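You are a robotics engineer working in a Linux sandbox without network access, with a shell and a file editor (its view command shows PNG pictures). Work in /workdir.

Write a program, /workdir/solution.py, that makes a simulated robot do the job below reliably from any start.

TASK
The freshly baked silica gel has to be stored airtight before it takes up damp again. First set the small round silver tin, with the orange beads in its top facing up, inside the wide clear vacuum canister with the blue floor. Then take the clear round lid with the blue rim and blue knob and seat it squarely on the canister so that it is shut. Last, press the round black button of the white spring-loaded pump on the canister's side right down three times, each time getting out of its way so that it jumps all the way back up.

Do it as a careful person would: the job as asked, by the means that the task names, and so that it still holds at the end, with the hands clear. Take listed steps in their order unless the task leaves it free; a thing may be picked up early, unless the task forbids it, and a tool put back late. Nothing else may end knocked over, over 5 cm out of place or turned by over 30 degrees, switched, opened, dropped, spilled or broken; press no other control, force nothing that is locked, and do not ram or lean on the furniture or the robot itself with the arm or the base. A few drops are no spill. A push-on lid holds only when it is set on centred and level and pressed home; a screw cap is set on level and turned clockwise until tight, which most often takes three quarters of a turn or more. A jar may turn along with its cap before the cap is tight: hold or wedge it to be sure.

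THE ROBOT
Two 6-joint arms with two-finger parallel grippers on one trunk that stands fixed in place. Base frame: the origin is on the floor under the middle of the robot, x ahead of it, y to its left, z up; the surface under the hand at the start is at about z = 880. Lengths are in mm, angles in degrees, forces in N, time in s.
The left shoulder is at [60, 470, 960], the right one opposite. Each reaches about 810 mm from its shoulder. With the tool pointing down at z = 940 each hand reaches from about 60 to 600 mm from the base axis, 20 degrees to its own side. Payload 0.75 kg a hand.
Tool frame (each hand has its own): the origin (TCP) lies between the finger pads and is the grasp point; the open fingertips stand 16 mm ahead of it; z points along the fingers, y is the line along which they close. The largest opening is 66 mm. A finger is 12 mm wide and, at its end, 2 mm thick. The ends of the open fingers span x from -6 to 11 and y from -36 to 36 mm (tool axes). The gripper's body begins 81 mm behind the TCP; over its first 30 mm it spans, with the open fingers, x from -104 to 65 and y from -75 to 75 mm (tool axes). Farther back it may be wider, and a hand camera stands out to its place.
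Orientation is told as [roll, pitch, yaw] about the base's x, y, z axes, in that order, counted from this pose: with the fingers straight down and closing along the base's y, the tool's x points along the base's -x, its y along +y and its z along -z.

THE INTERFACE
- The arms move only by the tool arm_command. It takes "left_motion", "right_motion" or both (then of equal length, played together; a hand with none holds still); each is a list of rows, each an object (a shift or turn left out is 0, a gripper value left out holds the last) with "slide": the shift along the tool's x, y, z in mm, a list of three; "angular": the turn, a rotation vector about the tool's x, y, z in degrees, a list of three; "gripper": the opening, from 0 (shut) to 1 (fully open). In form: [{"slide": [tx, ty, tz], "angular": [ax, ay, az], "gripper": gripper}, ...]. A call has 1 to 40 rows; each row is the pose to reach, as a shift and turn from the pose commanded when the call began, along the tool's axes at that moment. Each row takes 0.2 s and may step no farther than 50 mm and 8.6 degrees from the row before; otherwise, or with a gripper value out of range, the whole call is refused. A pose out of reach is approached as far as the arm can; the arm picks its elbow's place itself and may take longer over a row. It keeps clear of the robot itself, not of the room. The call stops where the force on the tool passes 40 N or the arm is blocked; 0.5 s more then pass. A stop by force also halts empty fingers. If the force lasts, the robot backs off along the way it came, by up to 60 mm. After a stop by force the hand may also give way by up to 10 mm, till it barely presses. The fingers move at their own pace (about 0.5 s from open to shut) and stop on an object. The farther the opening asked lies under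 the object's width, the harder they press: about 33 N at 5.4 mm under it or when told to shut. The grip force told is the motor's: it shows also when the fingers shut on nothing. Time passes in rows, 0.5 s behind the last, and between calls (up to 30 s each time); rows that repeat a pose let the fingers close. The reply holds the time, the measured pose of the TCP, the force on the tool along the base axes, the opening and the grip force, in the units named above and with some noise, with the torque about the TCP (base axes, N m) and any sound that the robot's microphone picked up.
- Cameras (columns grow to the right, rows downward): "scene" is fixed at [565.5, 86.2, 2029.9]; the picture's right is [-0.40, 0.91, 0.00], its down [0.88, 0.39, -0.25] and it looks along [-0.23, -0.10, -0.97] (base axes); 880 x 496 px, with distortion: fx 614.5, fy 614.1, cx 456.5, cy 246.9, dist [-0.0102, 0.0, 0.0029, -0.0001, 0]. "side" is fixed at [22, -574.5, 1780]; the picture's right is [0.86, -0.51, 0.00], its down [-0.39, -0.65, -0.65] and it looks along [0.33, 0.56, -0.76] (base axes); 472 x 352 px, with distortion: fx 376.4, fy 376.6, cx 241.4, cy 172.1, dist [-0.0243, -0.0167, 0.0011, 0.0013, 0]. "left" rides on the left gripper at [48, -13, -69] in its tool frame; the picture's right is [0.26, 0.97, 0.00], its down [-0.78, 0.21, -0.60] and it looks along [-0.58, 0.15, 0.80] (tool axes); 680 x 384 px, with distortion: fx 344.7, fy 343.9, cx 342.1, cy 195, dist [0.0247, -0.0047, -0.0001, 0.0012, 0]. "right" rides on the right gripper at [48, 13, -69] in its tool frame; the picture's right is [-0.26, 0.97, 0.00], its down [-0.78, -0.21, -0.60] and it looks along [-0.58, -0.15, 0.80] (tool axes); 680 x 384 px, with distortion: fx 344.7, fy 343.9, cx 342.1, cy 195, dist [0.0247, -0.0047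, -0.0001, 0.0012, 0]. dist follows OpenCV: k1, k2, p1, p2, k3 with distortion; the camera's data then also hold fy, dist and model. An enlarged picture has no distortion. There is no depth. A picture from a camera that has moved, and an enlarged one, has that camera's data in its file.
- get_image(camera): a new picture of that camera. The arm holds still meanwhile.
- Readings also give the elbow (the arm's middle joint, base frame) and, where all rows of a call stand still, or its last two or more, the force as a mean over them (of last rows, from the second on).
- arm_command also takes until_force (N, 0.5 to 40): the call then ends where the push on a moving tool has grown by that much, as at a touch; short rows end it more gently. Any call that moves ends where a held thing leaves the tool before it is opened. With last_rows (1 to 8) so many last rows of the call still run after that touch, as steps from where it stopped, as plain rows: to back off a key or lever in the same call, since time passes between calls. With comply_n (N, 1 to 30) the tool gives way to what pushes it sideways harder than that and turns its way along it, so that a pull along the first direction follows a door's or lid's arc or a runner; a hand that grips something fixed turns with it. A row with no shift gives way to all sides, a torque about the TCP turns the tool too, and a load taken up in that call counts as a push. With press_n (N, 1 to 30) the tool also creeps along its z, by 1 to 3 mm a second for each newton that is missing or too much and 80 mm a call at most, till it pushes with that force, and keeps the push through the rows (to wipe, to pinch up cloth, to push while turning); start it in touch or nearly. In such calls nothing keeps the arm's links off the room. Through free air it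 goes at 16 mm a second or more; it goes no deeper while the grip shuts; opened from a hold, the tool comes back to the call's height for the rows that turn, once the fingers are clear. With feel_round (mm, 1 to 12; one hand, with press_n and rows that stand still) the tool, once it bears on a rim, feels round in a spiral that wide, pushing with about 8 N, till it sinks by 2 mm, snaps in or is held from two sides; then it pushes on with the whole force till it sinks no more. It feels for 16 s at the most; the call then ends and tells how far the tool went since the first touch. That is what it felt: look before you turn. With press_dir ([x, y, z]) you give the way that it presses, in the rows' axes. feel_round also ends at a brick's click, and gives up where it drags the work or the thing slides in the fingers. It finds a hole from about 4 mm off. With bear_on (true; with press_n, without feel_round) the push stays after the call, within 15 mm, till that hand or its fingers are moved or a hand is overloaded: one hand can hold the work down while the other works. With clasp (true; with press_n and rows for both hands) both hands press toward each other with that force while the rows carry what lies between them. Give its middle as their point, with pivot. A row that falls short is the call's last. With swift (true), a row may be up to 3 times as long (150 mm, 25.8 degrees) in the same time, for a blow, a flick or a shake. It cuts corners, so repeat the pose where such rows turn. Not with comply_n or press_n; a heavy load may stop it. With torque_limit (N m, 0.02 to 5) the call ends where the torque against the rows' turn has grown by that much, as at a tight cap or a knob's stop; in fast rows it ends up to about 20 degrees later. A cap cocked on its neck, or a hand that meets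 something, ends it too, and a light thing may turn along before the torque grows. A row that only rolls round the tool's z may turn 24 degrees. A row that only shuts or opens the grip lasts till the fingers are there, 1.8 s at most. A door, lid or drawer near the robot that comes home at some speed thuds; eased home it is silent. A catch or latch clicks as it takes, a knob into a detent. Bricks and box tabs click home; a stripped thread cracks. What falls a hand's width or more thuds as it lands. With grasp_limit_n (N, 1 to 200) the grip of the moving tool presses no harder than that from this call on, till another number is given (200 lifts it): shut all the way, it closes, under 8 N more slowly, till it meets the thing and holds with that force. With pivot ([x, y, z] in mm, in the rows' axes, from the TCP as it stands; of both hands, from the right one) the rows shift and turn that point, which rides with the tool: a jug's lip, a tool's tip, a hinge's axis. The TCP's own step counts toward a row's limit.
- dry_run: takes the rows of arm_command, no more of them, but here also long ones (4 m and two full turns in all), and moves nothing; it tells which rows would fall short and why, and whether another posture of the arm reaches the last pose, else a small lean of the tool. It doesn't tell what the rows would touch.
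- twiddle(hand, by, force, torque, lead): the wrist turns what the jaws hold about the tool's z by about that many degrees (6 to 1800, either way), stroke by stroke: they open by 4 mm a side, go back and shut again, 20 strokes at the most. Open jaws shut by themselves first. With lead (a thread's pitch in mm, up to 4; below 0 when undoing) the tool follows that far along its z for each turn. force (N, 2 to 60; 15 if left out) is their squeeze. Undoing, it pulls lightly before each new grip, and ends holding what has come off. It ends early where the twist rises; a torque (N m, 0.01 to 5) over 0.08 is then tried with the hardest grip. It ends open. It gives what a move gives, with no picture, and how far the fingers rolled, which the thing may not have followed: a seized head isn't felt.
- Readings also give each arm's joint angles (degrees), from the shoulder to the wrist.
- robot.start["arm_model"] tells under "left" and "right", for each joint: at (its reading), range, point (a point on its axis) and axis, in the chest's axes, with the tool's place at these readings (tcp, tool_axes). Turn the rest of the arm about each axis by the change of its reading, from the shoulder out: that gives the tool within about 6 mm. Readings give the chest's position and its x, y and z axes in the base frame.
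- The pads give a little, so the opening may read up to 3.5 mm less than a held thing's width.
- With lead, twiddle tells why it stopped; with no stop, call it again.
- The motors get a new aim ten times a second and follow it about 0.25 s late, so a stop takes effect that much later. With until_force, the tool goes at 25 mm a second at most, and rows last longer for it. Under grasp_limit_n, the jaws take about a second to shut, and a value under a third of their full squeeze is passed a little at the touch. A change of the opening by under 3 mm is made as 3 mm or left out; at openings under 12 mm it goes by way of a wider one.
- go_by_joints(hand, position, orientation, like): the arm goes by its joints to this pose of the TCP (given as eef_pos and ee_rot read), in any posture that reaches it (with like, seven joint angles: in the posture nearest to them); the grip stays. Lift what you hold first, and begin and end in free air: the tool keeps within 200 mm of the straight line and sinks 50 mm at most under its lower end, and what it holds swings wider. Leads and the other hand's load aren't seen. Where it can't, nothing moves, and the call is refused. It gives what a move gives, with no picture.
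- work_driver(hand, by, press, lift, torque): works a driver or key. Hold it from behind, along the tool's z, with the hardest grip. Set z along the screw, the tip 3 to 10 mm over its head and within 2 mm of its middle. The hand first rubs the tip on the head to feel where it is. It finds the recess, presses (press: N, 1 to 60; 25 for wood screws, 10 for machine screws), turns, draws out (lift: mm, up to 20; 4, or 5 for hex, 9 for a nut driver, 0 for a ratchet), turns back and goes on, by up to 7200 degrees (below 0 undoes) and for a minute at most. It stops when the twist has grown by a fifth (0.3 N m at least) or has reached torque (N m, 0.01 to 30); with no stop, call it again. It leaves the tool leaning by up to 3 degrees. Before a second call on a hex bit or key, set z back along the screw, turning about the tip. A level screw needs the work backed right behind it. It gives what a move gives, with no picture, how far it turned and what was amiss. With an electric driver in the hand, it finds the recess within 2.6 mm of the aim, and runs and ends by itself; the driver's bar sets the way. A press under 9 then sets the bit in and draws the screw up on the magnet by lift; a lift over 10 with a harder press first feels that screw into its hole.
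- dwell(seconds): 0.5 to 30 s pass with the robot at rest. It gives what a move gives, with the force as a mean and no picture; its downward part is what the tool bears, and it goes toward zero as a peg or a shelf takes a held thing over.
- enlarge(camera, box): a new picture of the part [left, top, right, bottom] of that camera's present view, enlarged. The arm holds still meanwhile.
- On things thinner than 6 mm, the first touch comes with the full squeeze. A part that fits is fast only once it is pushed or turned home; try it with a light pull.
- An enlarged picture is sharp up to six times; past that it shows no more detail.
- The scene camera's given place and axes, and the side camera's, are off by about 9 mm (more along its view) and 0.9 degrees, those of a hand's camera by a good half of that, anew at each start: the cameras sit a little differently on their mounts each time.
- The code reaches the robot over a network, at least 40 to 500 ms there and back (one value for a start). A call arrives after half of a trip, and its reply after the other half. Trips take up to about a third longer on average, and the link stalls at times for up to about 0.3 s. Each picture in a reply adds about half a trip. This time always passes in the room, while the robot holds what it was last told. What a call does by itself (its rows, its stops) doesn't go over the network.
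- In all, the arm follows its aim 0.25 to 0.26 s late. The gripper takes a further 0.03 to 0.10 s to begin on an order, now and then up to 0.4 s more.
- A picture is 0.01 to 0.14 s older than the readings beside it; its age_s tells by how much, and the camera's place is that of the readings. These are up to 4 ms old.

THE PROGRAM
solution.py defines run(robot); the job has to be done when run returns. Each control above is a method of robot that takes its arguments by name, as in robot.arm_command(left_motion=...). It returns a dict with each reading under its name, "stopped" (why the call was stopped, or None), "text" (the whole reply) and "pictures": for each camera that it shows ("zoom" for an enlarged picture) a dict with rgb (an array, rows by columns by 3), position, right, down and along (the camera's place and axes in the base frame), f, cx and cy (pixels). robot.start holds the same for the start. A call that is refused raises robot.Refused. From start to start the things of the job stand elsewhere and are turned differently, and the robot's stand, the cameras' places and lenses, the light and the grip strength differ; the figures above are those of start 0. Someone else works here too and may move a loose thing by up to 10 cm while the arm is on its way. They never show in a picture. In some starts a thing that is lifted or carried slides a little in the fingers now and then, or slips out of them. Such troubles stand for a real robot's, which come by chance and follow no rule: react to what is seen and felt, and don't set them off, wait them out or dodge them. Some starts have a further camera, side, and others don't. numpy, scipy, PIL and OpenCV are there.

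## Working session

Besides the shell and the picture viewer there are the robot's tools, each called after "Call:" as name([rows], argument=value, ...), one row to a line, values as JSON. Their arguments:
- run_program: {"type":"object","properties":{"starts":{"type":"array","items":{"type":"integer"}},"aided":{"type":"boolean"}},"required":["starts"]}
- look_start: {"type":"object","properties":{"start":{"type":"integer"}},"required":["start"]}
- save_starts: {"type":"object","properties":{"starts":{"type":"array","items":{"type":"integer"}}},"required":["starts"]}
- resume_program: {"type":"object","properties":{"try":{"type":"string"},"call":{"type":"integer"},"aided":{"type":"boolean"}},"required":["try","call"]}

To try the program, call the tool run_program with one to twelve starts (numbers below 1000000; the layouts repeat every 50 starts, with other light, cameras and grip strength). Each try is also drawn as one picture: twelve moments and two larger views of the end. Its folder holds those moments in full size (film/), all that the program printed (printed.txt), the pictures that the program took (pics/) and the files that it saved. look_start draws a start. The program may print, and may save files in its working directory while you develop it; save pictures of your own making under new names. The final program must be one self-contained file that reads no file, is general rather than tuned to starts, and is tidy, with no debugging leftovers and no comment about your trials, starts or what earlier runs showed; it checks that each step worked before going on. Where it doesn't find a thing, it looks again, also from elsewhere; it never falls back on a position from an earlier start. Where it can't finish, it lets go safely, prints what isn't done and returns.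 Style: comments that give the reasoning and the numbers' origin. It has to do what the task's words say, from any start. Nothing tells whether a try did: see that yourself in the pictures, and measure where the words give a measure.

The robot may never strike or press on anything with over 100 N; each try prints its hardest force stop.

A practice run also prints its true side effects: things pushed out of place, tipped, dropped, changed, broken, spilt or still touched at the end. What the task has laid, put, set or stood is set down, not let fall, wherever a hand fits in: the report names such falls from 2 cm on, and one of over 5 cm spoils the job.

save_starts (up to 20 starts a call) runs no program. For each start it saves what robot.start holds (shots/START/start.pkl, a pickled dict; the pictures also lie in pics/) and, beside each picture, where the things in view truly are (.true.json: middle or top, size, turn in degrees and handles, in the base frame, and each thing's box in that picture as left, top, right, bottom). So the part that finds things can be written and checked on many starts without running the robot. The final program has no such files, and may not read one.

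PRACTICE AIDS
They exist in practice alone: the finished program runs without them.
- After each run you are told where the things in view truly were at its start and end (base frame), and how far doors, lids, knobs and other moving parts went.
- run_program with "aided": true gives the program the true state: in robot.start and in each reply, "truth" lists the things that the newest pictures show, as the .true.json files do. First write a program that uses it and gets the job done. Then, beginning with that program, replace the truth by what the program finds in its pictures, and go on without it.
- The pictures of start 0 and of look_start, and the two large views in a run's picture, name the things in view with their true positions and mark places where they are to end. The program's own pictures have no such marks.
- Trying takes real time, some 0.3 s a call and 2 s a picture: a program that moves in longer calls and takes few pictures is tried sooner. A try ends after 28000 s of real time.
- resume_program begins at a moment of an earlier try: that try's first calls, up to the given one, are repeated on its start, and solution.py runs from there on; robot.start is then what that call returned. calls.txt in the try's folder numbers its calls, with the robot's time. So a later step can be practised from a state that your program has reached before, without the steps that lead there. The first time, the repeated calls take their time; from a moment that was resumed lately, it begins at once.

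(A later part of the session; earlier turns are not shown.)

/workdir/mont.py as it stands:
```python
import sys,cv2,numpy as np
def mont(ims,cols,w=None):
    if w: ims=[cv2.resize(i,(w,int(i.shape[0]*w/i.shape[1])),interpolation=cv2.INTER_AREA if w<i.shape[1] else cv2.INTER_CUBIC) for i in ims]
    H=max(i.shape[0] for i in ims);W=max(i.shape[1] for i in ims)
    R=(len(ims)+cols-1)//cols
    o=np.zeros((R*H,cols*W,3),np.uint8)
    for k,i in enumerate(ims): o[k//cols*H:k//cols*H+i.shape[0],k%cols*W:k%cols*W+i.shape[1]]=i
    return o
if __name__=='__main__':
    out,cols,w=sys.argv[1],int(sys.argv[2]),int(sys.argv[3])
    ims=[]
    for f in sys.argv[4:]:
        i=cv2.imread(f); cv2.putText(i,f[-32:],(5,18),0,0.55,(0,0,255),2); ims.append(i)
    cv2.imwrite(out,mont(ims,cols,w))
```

View /workdir/v/a.png

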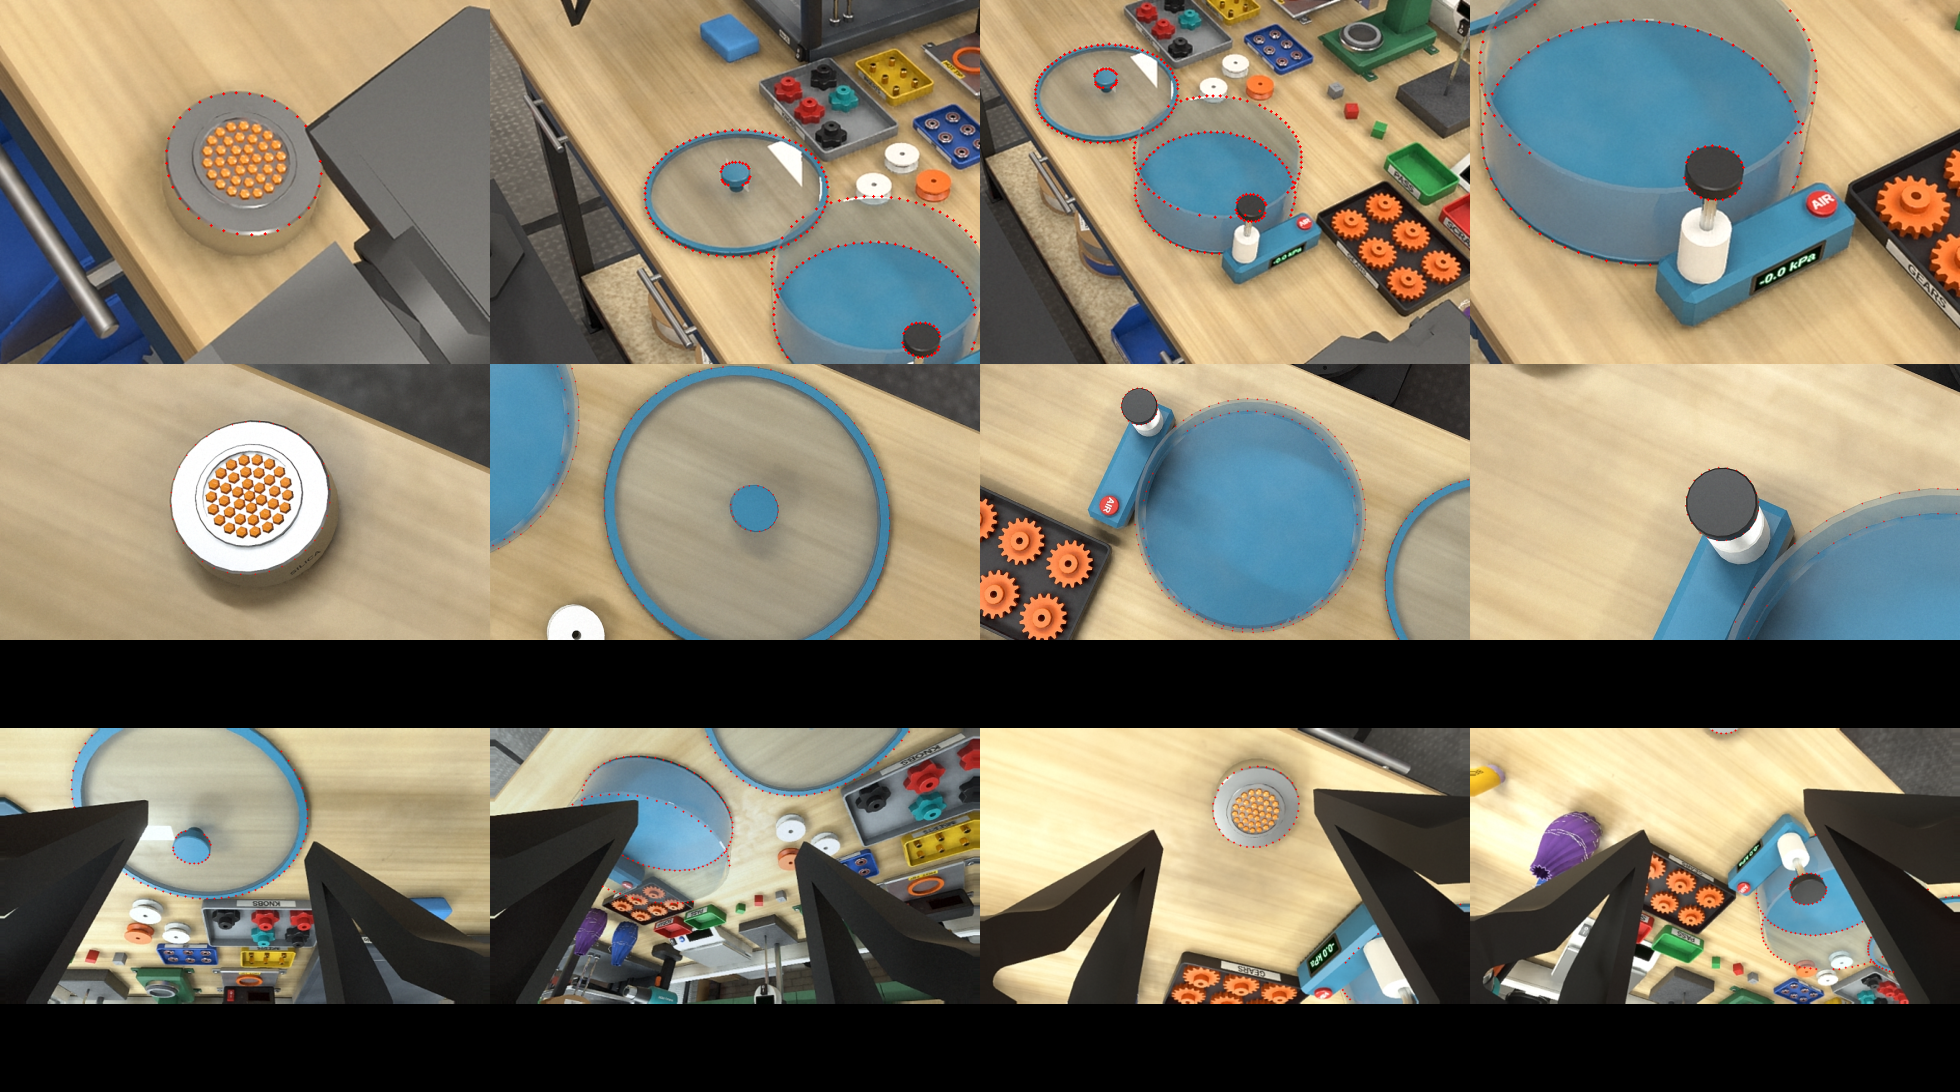

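```bash
cd /workdir && ls && cat mot.py && cat vis.py && cat exp.py
```

```text
exp.py
g1.py
g2.py
g3.py
g4.py
g5.py
g6.py
g7.py
kin.py
lib0.py
mont.py
mot.py
mount.pkl
pics
plot.py
runs
shots
solution.py
start0
tab.py
v
vis.py
import numpy as np, cv2, pickle
from scipy.spatial.transform import Rotation as Rot
DOWN=np.diag([-1.,1,-1])
def turn(v): return Rot.from_rotvec(v,degrees=True).as_matrix()
def rotvec(R): return Rot.from_matrix(R).as_rotvec(degrees=True)
def tool_axes(az,tilt,roll=0): return Rot.from_euler('ZYZ',[az,-tilt,roll],degrees=True).as_matrix()@DOWN
SLACK=np.array([0.2,0.9,0.4,0.2,0.35,0.2])
class Arm:
    def __init__(self,robot,side):
        self.robot,self.side=robot,side
        m=robot.start['arm_model'][side]; chest=np.array(robot.start['chest position']); k=[0,1,3,4,5,6]
        self.q0=np.array(m['at'])[k]; self.points=np.array(m['point'])[k]+chest
        self.axes=np.array(m['axis'])[k]; self.axes/=np.linalg.norm(self.axes,axis=1)[:,None]
        self.tcp=np.array(m['tcp'])+chest; self.tool=Rot.from_matrix(np.array(m['tool_axes']).T).as_matrix()
        self.lag=np.zeros(6); self.read(robot.start)
    def fk(self,q):
        R,t,A,P=np.eye(3),np.zeros(3),[],[]
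        for a,p,Q in zip(self.axes,self.points,turn(self.axes*(q-self.q0)[:,None])):
            A.append(R@a);P.append(R@p+t); t=t+R@(p-Q@p); R=R@Q
        p=R@self.tcp+t
        return p,R@self.tool,np.vstack([np.cross(A,p-np.array(P)).T,np.array(A).T])
    def ik(self,p,R,q):
        for _ in range(40):
            a,B,J=self.fk(q); e=np.r_[p-a,np.radians(rotvec(R@B.T))]
            if np.abs(e*[1,1,1,200,200,200]).max()<0.01: return q
            q=q+np.clip(np.degrees(np.linalg.solve(J,e)),-10,10)
        raise ValueError('reach')
    def read(self,r):
        s=self.side; self.r=r
        self.p=np.array(r[s+'_eef_pos']); self.R=Rot.from_euler('xyz',r[s+'_ee_rot'],degrees=True).as_matrix()@DOWN
        self.q=self.ik(self.p,self.R,np.array(r[s+'_joint angles'])[[0,1,3,4,5,6]])
        self.width=r[s+'_width']; self.squeeze=r[s+'_grasp_force']; self.force=np.array(r[s+'_wrist_force'])
    def move(self,p=None,R=None,grip=None,step=25,hold=1,**kw):
        p=self.p if p is None else np.array(p,float); R=self.R if R is None else R
        w=rotvec(R@self.R.T); n=int(max(1,np.ceil(np.linalg.norm(p-self.p)/step),np.ceil(np.linalg.norm(w)/6)))
        q,lag=self.q,self.lag; p0,R0,_=self.fk(q+lag); last=q+lag; rows=[]; self.lag0=lag
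        for k in range(1,n+1):
            qn=self.ik(self.p+(p-self.p)*k/n,turn(w*k/n)@self.R,q)
            lag=np.clip(lag+(qn-q)*SLACK/0.04,-SLACK,SLACK); q=qn
            a,A,_=self.fk(last); b,B,_=self.fk(q+lag)
            m=int(np.ceil(max(np.linalg.norm(b-a)/45,np.linalg.norm(rotvec(B@A.T))/8,1e-6)))
            for i in range(1,m+1):
                b,B,_=self.fk(last+(q+lag-last)*i/m)
                rows.append({'slide':(R0.T@(b-p0)).tolist(),'angular':rotvec(R0.T@B).tolist()})
            last=q+lag
        rows+=[dict(rows[-1]) for _ in range(hold)]
        if grip is not None: rows[0]['gripper']=grip
        self.qprev=self.q
        r=self.robot.arm_command(**{self.side+'_motion':rows},**kw); self.read(r); self.lag=lag; self.want=q
        print(self.side,np.round(p,1),'err',np.round(self.p-p,1),np.round(rotvec(self.R@R.T),1),'dq',np.round(self.q-q,2),'F',self.force,'w',self.width,self.squeeze,r['stopped'])
        return r
    def grip(self,g,n=3,**kw):
        r=self.robot.arm_command(**{self.side+'_motion':[{'gripper':g}]*n},**kw); self.read(r)
        print(self.side,'grip',g,'w',self.width,self.squeeze,self.p,self.force,r['stopped'])
def truth(r,name):
    for t in r['truth']:
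        if t['name']==name: return t
_f=open('log.txt','w')
def print(*a): _f.write(' '.join(map(str,a))+'\n'); _f.flush()
import numpy as np, cv2, pickle
from scipy.spatial.transform import Rotation as Rot
def turn(v): return Rot.from_rotvec(v,degrees=True).as_matrix()
def rotvec(R): return Rot.from_matrix(R).as_rotvec(degrees=True)
def pose(p,R=None):
    T=np.eye(4); T[:3,3]=p
    if R is not None: T[:3,:3]=R
    return T
def apply(T,P): return P@T[:3,:3].T+T[:3,3]
inv=np.linalg.inv
class View:
    def __init__(s,pic):
        rgb=pic['rgb']; s.f=pic['f']; s.c=np.array([pic['cx'],pic['cy']])
        if 'dist' in pic:
            K=lambda fy: np.array([[s.f,0,s.c[0]],[0,fy,s.c[1]],[0,0,1]])
            m=cv2.initUndistortRectifyMap(K(pic['fy']),np.array(pic['dist'],float),None,K(s.f),rgb.shape[1::-1],cv2.CV_32FC1)
            rgb=cv2.remap(rgb,*m,cv2.INTER_CUBIC,borderMode=cv2.BORDER_REPLICATE)
        s.rgb=rgb; s.T=pose(pic['position'],Rot.from_matrix(np.array([pic['right'],pic['down'],pic['along']]).T).as_matrix())
        r,g,b=cv2.split(cv2.GaussianBlur(rgb.astype(np.float32),(0,0),0.7))
        s.maps={'blue':(b-r)/(b+r+60),'dark':-np.maximum(np.maximum(r,g),b)/255}
    def project(s,P):
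        Q=apply(inv(s.T),P); return s.c+s.f*Q[...,:2]/np.maximum(Q[...,2:],1)
    def ray(s,uv):
        d=np.r_[(np.array(uv)-s.c)/s.f,1]; return s.T[:3,:3]@d
def sample(m,uv):
    uv=uv.astype(np.float32); return cv2.remap(m,uv[...,0],uv[...,1],cv2.INTER_LINEAR,borderMode=cv2.BORDER_CONSTANT,borderValue=np.nan)
def search(m,uv,n,reach):
    t=np.arange(-reach-1.5,reach+1.6,0.5)
    v=sample(m,uv[:,None]+t[:,None]*n[:,None]); g=np.nan_to_num(v[:,:-4]-v[:,4:],nan=-9); t=t[2:-2]
    k=g[:,1:-1].argmax(1)+1; i=np.arange(len(uv)); a,b,c=g[i,k-1],g[i,k],g[i,k+1]
    ok=(b>=a)&(b>=c)&(a>-9)&(c>-9)
    return t[k]+0.25*(a-c)/np.minimum(a-2*b+c,-1e-6),np.where(ok,b,0)
def draw(v,pts,s=1,col=(0,0,255),im=None):
    if im is None: im=cv2.resize(v.rgb[...,::-1],None,fx=s,fy=s,interpolation=cv2.INTER_CUBIC)
    for u in pts:
        if np.abs(u).max()<5000: cv2.circle(im,(int((u[0]+.5)*s),int((u[1]+.5)*s)),1,col,-1)
    return im
def drum(eye,r,z0,z1,n=72,at=(0,0)):
    a=np.arange(n)*2*np.pi/n; out=np.stack([np.cos(a),np.sin(a),0*a],1); P=r*out+[at[0],at[1],0]
    wall=((eye-P)*out).sum(1)>0; top=wall!=(eye[2]>z1); bot=wall!=(eye[2]<z0)
    if z0==z1: top=np.ones(n,bool); bot=~top
    t=np.cross([0,0,1],out)
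    return np.concatenate([P[top]+[0,0,z1],P[bot]+[0,0,z0]]),np.concatenate([t[top],t[bot]]),np.array([at[0],at[1],(z0+z1)/2])
def normals(v,P,D,C):
    u=v.project(P); t=v.project(P+D)-u; n=np.stack([t[:,1],-t[:,0]],1); n/=np.linalg.norm(n,axis=1)[:,None]+1e-9
    return u,n*np.sign(((u-v.project(C))*n).sum(1))[:,None]
def run(robot):
    rng=np.random.default_rng(1); log=[]
    A=Arm(robot,'right'); L=Arm(robot,'left')
    for a,p,R in ((A,[400,-300,960],tool_axes(30,48)),(A,[520,40,1030],tool_axes(48,48)),(L,[420,300,1060],tool_axes(-25,45))):
        if p[1]==40: A.move([400,-300,1120]); A.move([480,0,1100],R)
        if a is L: A.move([480,0,1100]); A.move([350,-300,1150],tool_axes(30,20))
        a.move(np.array(p)+[0,0,50],R); a.move(p,R)
        for k in range(24):
            t=p+rng.normal(size=3)*(7 if k%2 else 3)
            a.move(t,turn(rng.normal(size=3)*0.5)@R,step=10); log.append((a.qprev,a.want,a.q,a.lag0,a.lag,a.p-t))
    pickle.dump(log,open('log.pkl','wb'))
```

```bash
cd /workdir && cat g6.py && cat g2.py && cat tab.py && cat shots/0/pics/000_scene.true.json | head -150
```

```text
from vis import *
from mont import mont
from scipy.optimize import least_squares
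np.set_printoptions(precision=2,suppress=True,linewidth=150)
DOWN=np.diag([-1.,1,-1])
def toolT(r,side): return pose(r[side+'_eef_pos'],Rot.from_euler('xyz',r[side+'_ee_rot'],degrees=True).as_matrix()@DOWN)
M={}
for side in ('left','right'):
    Ts=[]
    for s in range(40):
        st=pickle.load(open(f'shots/{s}/start.pkl','rb')); Ts.append(inv(toolT(st,side))@View(st['pictures'][side]).T)
    Ts=np.array(Ts); M[side]=pose(Ts[:,:3,3].mean(0),Rot.from_matrix(Ts[:,:3,:3]).mean().as_matrix()); print(side,Ts[:,:3,3].std(0)); print(np.array2string(M[side],precision=4))
pickle.dump(M,open('mount.pkl','wb'))
out=pickle.load(open('runs/007_start0/out.pkl','rb'))
obs=[]
for k,(r,z) in enumerate(out):
    side=list(z['pictures'])[0]
    if r[side+'_width']>10: obs.append((View(z['pictures'][side]),side,r[side+'_width'],int(side=='left')))
n=2
for s in range(1,40):
    st=pickle.load(open(f'shots/{s}/start.pkl','rb'))
    for side in ('right','left'): obs.append((View(st['pictures'][side]),side,66,n)); n+=1
def lines(g,w):
    xa,ya,xb,yb,yi,xc,xd,yd=g; P=[];D=[]
    for sg in (1,-1):
        f=lambda x,y,z: np.array([x,sg*(w/2+y),z])
        for a,b,t in ((f(xb,yb,-14),f(xa,ya,16),np.linspace(.2,.95,16)),(f(xa,yi,16),f(xc,yi,16),np.linspace(.25,.8,8)),(f(xc,yi,16),f(xd,yd,-24),np.linspace(.05,.8,16))):
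            P.append(a+t[:,None]*(b-a)); D.append(np.tile(sg*(b-a)/np.linalg.norm(b-a),(len(t),1)))
    return np.concatenate(P),np.concatenate(D)
def proj(v,side,e,P):
    v.T=pose(M[side][:3,3]+e[:3],turn(e[3:])@M[side][:3,:3]); return v.project(P)
g=np.array([8,2,19,17,1,-4,-16,5.]); E=np.zeros((n,6))
for v,side,w,i in obs:
    if w<66: continue
    P,D=lines(g,w); best=[]
    m=cv2.GaussianBlur(v.maps['dark'],(0,0),2)
    for e in np.mgrid[-10:11:1.5,-10:11:1.5,-9:10:3].reshape(3,-1).T[::1]:
        v.T=pose(M[side][:3,3]+e,M[side][:3,:3]); u=v.project(P)
        if not best: t=v.project(P+D)-u; nn=np.stack([t[:,1],-t[:,0]],1); nn/=np.linalg.norm(nn,axis=1)[:,None]; nn*=-1
        q=sample(m,np.stack([u-4*nn,u+4*nn])); best.append((np.nansum(q[0]-q[1]),tuple(e)))
    E[i,:3]=max(best)[1]
for reach in (10,6,4,2,2):
    meas=[]
    for v,side,w,i in obs:
        P,D=lines(g,w); u=proj(v,side,E[i],P); t=proj(v,side,E[i],P+D)-u; nn=-np.stack([t[:,1],-t[:,0]],1); nn/=np.linalg.norm(nn,axis=1)[:,None]
        o,s=search(v.maps['dark'],u,nn,reach); meas.append((u+o[:,None]*nn,nn,s>0.08))
    def res(x):
        g=x[:8];E=x[8:].reshape(-1,6); R=[]
        for (v,side,w,i),(tg,nn,ok) in zip(obs,meas): R.append(((proj(v,side,E[i],lines(g,w)[0])-tg)*nn).sum(1)*ok/0.3)
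        R=np.concatenate(R); R=R/(1+(R/3/reach)**2)**.4
        return np.r_[R,(E/[3,3,3,.4,.4,.4]).ravel()]
    from scipy.sparse import lil_matrix
    S=lil_matrix((80*len(obs)+6*n,8+6*n)); S[:80*len(obs),:8]=1
    for k,o in enumerate(obs): S[80*k:80*k+80,8+6*o[3]:14+6*o[3]]=1
    for k in range(6*n): S[80*len(obs)+k,8+k]=1
    r=least_squares(res,np.r_[g,E.ravel()],jac_sparsity=S,x_scale='jac',max_nfev=30); g=r.x[:8];E=r.x[8:].reshape(-1,6)
    print(reach,g,np.median(np.abs(r.fun))*.3,E.mean(0),E.std(0),np.abs(E).max(0))
ims=[draw(v,proj(v,side,E[i],lines(g,w)[0])) for v,side,w,i in obs[:1]+obs[3:4]+obs[8:9]+obs[10:13]]
cv2.imwrite('v/a.png',mont(ims,3,600))
from lib0 import *
import json,glob,itertools
def box(x0,x1,y0,y1,z0,z1,s=12):
    g=lambda a,b: np.linspace(a,b,max(2,int(abs(b-a)/s)+2))
    return np.array(list(itertools.product(g(x0,x1),g(y0,y1),g(z0,z1))))
H=[box(-22,22,-76,76,-74,-74),box(-37,31,-76,76,-96,-102),box(44,65,3,24,-69,-90),box(20,44,10,16,-84,-84),box(-40,15,-22,22,-105,-135),box(-30,30,-30,30,-135,-200,20)]
for a,b in (((-40,-105),(-70,-116)),((-70,-116),(-108,-95)),((-108,-95),(-118,-118))):
    for t in np.linspace(0,1,5):
        x,z=np.array(a)*(1-t)+np.array(b)*t; H.append(box(x,x,-22,22,z,z))
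for sg in (1,-1):
    for z,x0,x1,y in ((0,-10,14,44),(-20,-17,22,55),(-40,-26,31,63),(-60,-22,22,63)):
        H.append(np.array([[x0,sg*y,z],[x1,sg*y,z]]))
H=np.concatenate(H); print(len(H))
def clear(P,C,pump):
    r=np.hypot(P[...,0]-C[0],P[...,1]-C[1]); dw=np.hypot(np.maximum(np.abs(r-123)-3,0),np.maximum(P[...,2]-965,0))
    r=np.hypot(P[...,0]-pump[0],P[...,1]-pump[1]); dp=np.hypot(np.maximum(r-20,0),np.maximum(P[...,2]-1027,0))
    return np.minimum(dw,dp).min(-1)
S=np.array([60,-470,960.])
for C in ((490,10),(490,60),(540,10),(540,60),(490,110),(590,10),(590,60),(540,110)):
    C=np.array(C,float); pump=C+[-50,-150]; az0=np.degrees(np.arctan2(C[1]+470,C[0]-60))
    for roll in (0,180):
        best=[]
        for tilt in range(5,55,5):
          bb=(0,)
          for daz in range(-30,31,10):
            R=toolR(az0+daz,tilt,roll); HP=H@R.T
            z=886+8+16*np.cos(np.radians(tilt))+6*np.sin(np.radians(tilt))
            g=np.array([[C[0]+a,C[1]+b,z] for a in range(-75,76,5) for b in range(-75,76,5) if np.hypot(a,b)<76])
            W=g-200*R[:,2]-S; g=g[np.linalg.norm(W,axis=1)<=600]
            if not len(g): continue
            cl=clear(g[:,None]+HP,C,pump)
            for dz in (15,30,45,60):
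                g2=g+[0,0,dz]; W=g2-200*R[:,2]-S; h=np.hypot(W[:,0],W[:,1]); ex=np.maximum(0,h-np.sqrt(600**2-W[:,2]**2))
                g2[:,:2]-=W[:,:2]/h[:,None]*ex[:,None]
                cl=np.minimum(cl,clear(g2[:,None]+HP,C,pump))
            k=cl.argmax()
            if cl[k]>bb[0]: bb=(round(cl[k]),tilt,daz,tuple((g[k,:2]-C).astype(int).tolist()))
          best.append(bb)
        print(C,round(np.hypot(*(C-S[:2]))),'roll',roll,sorted(best,reverse=True)[:3])
import json,glob,pickle,sys
for s in sorted(int(p.split('/')[1]) for p in glob.glob('shots/*/')):
    T={}
    for f in glob.glob(f'shots/{s}/pics/*.true.json'):
        for t in json.load(open(f))['things']: T.setdefault(t['name'],t)
    st=pickle.load(open(f'shots/{s}/start.pkl','rb'))
    g=lambda n,k: T.get(n,{}).get(k)
    print(s,'tin',g('silica gel tin','centre'),g('silica gel tin','size'),g('silica gel tin','tilt'),'can',g('vacuum canister inside','top'),g('vacuum canister inside','size'),g('vacuum canister','yaw'),g('vacuum canister','size'),'lid',g('canister lid','centre'),g('canister lid','size'),'pump',g('vacuum pump','handles'),g('vacuum pump','shut_open'),list(st['pictures']), st['pictures']['scene']['position'])
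{"time_s": 0.0, "things": [{"name": "silica gel tin", "centre": [356.0, -266.0, 891.0], "size": [66.0, 66.0, 22.0], "yaw": 155.0, "tilt": 0, "foot_top_z": [880.0, 902.0], "box": [316, 210, 353, 246]}, {"name": "vacuum canister inside", "top": [490.0, 60.0, 886.0], "size": [224.0, 224.0], "yaw": 0.0}, {"name": "canister lid", "centre": [450.0, 350.0, 898.0], "size": [252.0, 252.0, 37.0], "yaw": 90.0, "tilt": 0, "foot_top_z": [880.0, 917.0], "handles": [[450.0, 350.0, 911.0]], "box": [551, 339, 696, 488]}, {"name": "vacuum canister", "centre": [490.0, 37.0, 922.0], "size": [252.0, 298.0, 85.0], "yaw": 0.0, "tilt": 0, "foot_top_z": [880.0, 965.0], "box": [359, 287, 540, 440]}, {"name": "vacuum pump", "centre": [440.0, -90.0, 1014.0], "handles": [[440.0, -90.0, 1027.0]], "moves": "slides", "axis": [0.0, 0.0, -1.0], "now": -0.0, "shut_open": [0.0, 45.0], "box": [381, 280, 404, 305]}, {"name": "glue dauber", "centre": [610.0, -480.0, 928.0], "size": [29.0, 29.0, 97.0], "yaw": -90.0, "tilt": 0, "foot_top_z": [880.0, 977.0], "box": [138, 288, 179, 313]}, {"name": "filament spool", "centre": [710.0, -499.0, 1169.0], "size": [200.0, 200.0, 64.0], "yaw": -180.0, "tilt": 90, "foot_top_z": [1069.0, 1269.0], "box": [-4, 257, 104, 412]}, {"name": "spiral vase", "centre": [620.0, -350.0, 940.0], "size": [66.0, 66.0, 120.0], "yaw": -43.0, "tilt": 0, "foot_top_z": [880.0, 1000.0], "box": [194, 315, 245, 356]}, {"name": "star knob", "centre": [618.0, 502.0, 897.0], "size": [44.0, 44.0, 26.0], "yaw": 68.0, "tilt": 0, "foot_top_z": [884.0, 910.0]}, {"name": "star knob", "centre": [620.0, 441.0, 897.0], "size": [44.0, 44.0, 26.0], "yaw": 36.0, "tilt": 0, "foot_top_z": [884.0, 910.0]}, {"name": "star knob", "centre": [619.0, 377.0, 897.0], "size": [44.0, 44.0, 26.0], "yaw": 31.0, "tilt": 0, "foot_top_z":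 [884.0, 910.0], "box": [592, 498, 618, 509]}, {"name": "glue tin", "centre": [610.0, -570.0, 885.0], "size": [70.0, 70.0, 11.0], "yaw": 90.0, "tilt": 0, "foot_top_z": [880.0, 891.0], "box": [108, 267, 150, 306]}, {"name": "parts tray", "centre": [650.0, 440.0, 889.0], "size": [200.0, 130.0, 18.0], "yaw": -90.0, "tilt": 0, "foot_top_z": [880.0, 898.0], "box": [582, 485, 647, 509]}, {"name": "plate sponge", "centre": [605.0, 670.0, 894.0], "corners": [[574.0, 711.0, 896.0], [580.0, 625.0, 896.0], [636.0, 629.0, 892.0], [630.0, 715.0, 896.0]], "top_z": 908.0}]}
```

View /workdir/start0/pics/000_scene.png

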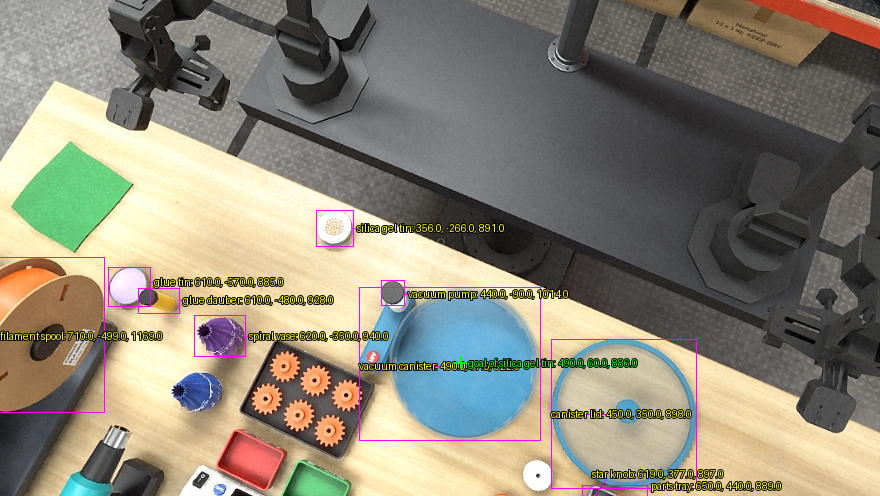

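```bash
cd /workdir && python3 mont.py v/a.png 4 480 $(for i in 0 1 2 3 4 5 6 7 8 9 10 11; do echo shots/$i/pics/000_scene.png; done) && cat g7.py && cat mont.py && ls runs
```

```text
from vis import *
from mont import mont
import json
from scipy.optimize import least_squares
np.set_printoptions(precision=2,suppress=True,linewidth=150)
def load(f):
    c=json.load(open(f[:-4]+'.json')); c['rgb']=cv2.imread(f)[...,::-1].copy(); return View(c)
V=[load(f) for f in ['runs/003_start0/pics/%03d_zoom.png'%k for k in range(1,9)]+['runs/006_start0/pics/'+f for f in('002_left.png','013_left.png','018_right.png','027_right.png')]]
cam=[0]*4+[1]*4+[2,3,4,5]
T0=[v.T.copy() for v in V]
names='ringh knobr knobz0 baser baseh rimr butr butz0 tinr tinz'.split()
g=np.array([7,18,25,126,6,126,20,135,32.5,20.])
def parts(g,eye,g0=None):
    O=[((450,350),126,0,g[0],'blue',72),((450,350),g[1],g[2],37,'blue',24),((490,60),g[3],0,g[4],'blue',72),((490,60),g[5],85,85,'blue',72),((440,-90),g[6],g[7],147,'dark',24),((356,-266),g[8],g[9],g[9],'blue',36)]
    return O
E=np.zeros((6,6))
def setv(k,e):
    V[k].T=pose(T0[k][:3,3]+e[:3],turn(e[3:])@T0[k][:3,:3])
for reach in (26,16,10,6,4,2,2,2):
    meas=[]
    for k,v in enumerate(V):
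        setv(k,E[cam[k]]); eye=v.T[:3,3]-[0,0,880]
        for j,(at,r,z0,z1,m,n) in enumerate(parts(g,eye)):
            if j==3 and reach>4: continue
            P,D,C=drum(eye,r,z0,z1,n,at); top=P[:,2]==z1; out=(P[:,:2]-at)/r
            u,nn=normals(v,P+[0,0,880],D,C+[0,0,880]); rr=reach*(2 if k in(0,4,7) else 1)
            o,s=search(v.maps[m],u,nn,rr); ok=s>(0.04 if j!=3 else .012)
            if m=='blue': ok&=(sample(v.maps['dark'],(u+(o[:,None]-3)*nn)[None])[0]<-.22)&(sample(v.maps['dark'],(u+(o[:,None]+4)*nn)[None])[0]<-.22)
            if ok.sum()>5: meas.append((k,j,out[ok],top[ok],(u+o[:,None]*nn)[ok],nn[ok]))
    def pts(g,j,out,top):
        at,r,z0,z1,m,n=parts(g,None)[j]; return np.c_[at+r*out,880+np.where(top,z1,z0)]
    def res(x,raw=False):
        g_=x[:10] if reach<8 else g;E=x[10:].reshape(-1,6); R=[]
        for k in range(len(V)): setv(k,E[cam[k]])
        for k,j,out,top,tg,nn in meas: R.append(((V[k].project(pts(g_,j,out,top))-tg)*nn).sum(1))
        if raw: return R
        R=np.concatenate(R); R=R/(1+(R/(.25*reach))**2)**.45/.4
        return np.r_[R,(E/[8,8,8,2,2,2]).ravel(),(x[:10]-g)/10]
    r=least_squares(res,np.r_[g,E.ravel()],x_scale='jac',max_nfev=30); g=r.x[:10];E=r.x[10:].reshape(-1,6)
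print(dict(zip(names,g.round(2).tolist()))); print(E)
R=res(r.x,True)
print([(k,j,len(x),round(float(np.median(x)),2),round(float(np.median(abs(x))),2)) for (k,j,*_),x in zip(meas,R)])
ims=[]
for k,v in enumerate(V):
    im=draw(v,[])
    for kk,j,out,top,tg,nn in meas:
        if kk==k: draw(v,v.project(pts(g,j,out,top)),im=im)
    ims.append(im)
cv2.imwrite('v/a.png',mont(ims,4,490))
import sys,cv2,numpy as np
def mont(ims,cols,w=None):
    if w: ims=[cv2.resize(i,(w,int(i.shape[0]*w/i.shape[1])),interpolation=cv2.INTER_AREA if w<i.shape[1] else cv2.INTER_CUBIC) for i in ims]
    H=max(i.shape[0] for i in ims);W=max(i.shape[1] for i in ims)
    R=(len(ims)+cols-1)//cols
    o=np.zeros((R*H,cols*W,3),np.uint8)
    for k,i in enumerate(ims): o[k//cols*H:k//cols*H+i.shape[0],k%cols*W:k%cols*W+i.shape[1]]=i
    return o
if __name__=='__main__':
    out,cols,w=sys.argv[1],int(sys.argv[2]),int(sys.argv[3])
    ims=[]
    for f in sys.argv[4:]:
        i=cv2.imread(f); cv2.putText(i,f[-32:],(5,18),0,0.55,(0,0,255),2); ims.append(i)
    cv2.imwrite(out,mont(ims,cols,w))
003_start0
004_start0
005_start0
006_start0
007_start0
008_start0
008_start1
008_start2
009_start0
009_start1
```

View /workdir/v/a.png

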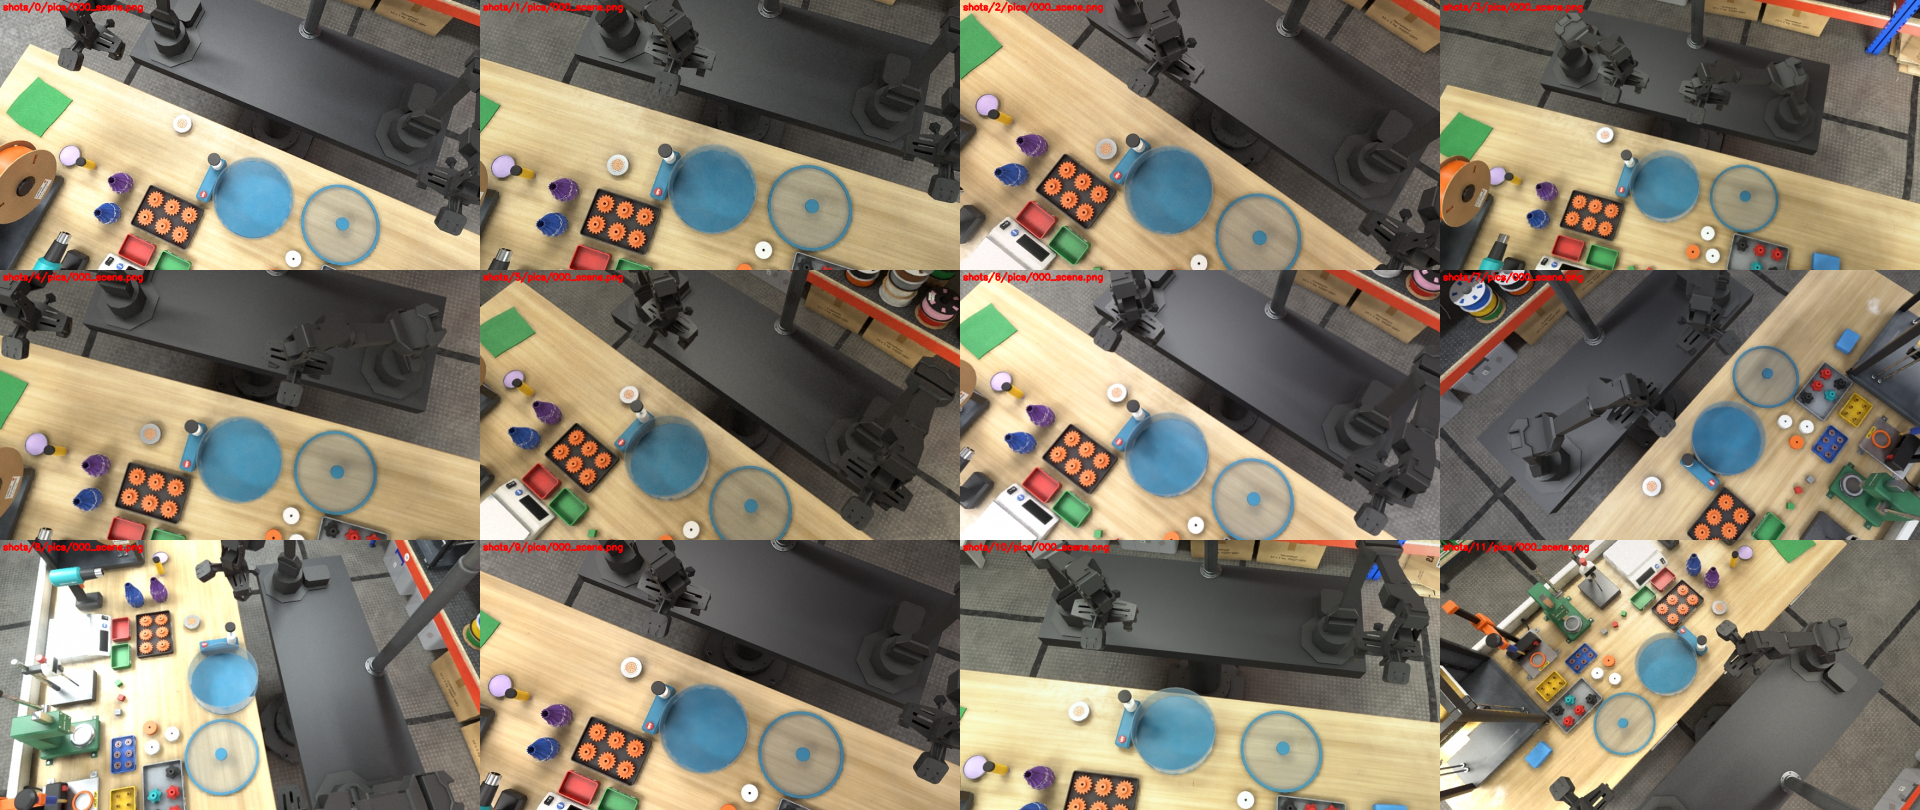

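```bash
cd /workdir && ls runs/006_start0/pics/*.png runs/004_start0/pics/*.png runs/005_start0/pics/*.png runs/008_start*/pics/*.png | tr '\n' ' '; python3 mont.py v/a.png 3 640 runs/006_start0/pics/{002_left,013_left,018_right,027_right}.png runs/003_start0/pics/00{2,3,4,6,7}_zoom.png
```

```text
runs/004_start0/pics/000_left.png runs/004_start0/pics/000_right.png runs/004_start0/pics/000_scene.png runs/004_start0/pics/000_side.png runs/004_start0/pics/005_zoom.png runs/005_start0/pics/000_left.png runs/005_start0/pics/000_right.png runs/005_start0/pics/000_scene.png runs/005_start0/pics/000_side.png runs/005_start0/pics/005_zoom.png runs/005_start0/pics/006_right.png runs/005_start0/pics/009_zoom.png runs/005_start0/pics/010_right.png runs/005_start0/pics/012_zoom.png runs/005_start0/pics/013_right.png runs/005_start0/pics/016_zoom.png runs/005_start0/pics/017_right.png runs/005_start0/pics/019_zoom.png runs/005_start0/pics/020_right.png runs/005_start0/pics/025_zoom.png runs/005_start0/pics/026_right.png runs/006_start0/pics/000_left.png runs/006_start0/pics/000_right.png runs/006_start0/pics/000_scene.png runs/006_start0/pics/000_side.png runs/006_start0/pics/002_left.png runs/006_start0/pics/004_left.png runs/006_start0/pics/005_zoom.png runs/006_start0/pics/008_left.png runs/006_start0/pics/010_left.png runs/006_start0/pics/011_zoom.png runs/006_start0/pics/013_left.png runs/006_start0/pics/018_right.png runs/006_start0/pics/020_right.png runs/006_start0/pics/021_zoom.png runs/006_start0/pics/023_right.png runs/006_start0/pics/025_zoom.png runs/006_start0/pics/027_right.png runs/008_start0/pics/000_left.png runs/008_start0/pics/000_right.png runs/008_start0/pics/000_scene.png runs/008_start0/pics/000_side.png runs/008_start1/pics/000_left.png runs/008_start1/pics/000_right.png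 runs/008_start1/pics/000_scene.png runs/008_start1/pics/000_side.png runs/008_start2/pics/000_left.png runs/008_start2/pics/000_right.png runs/008_start2/pics/000_scene.png runs/008_start2/pics/000_side.png 
```

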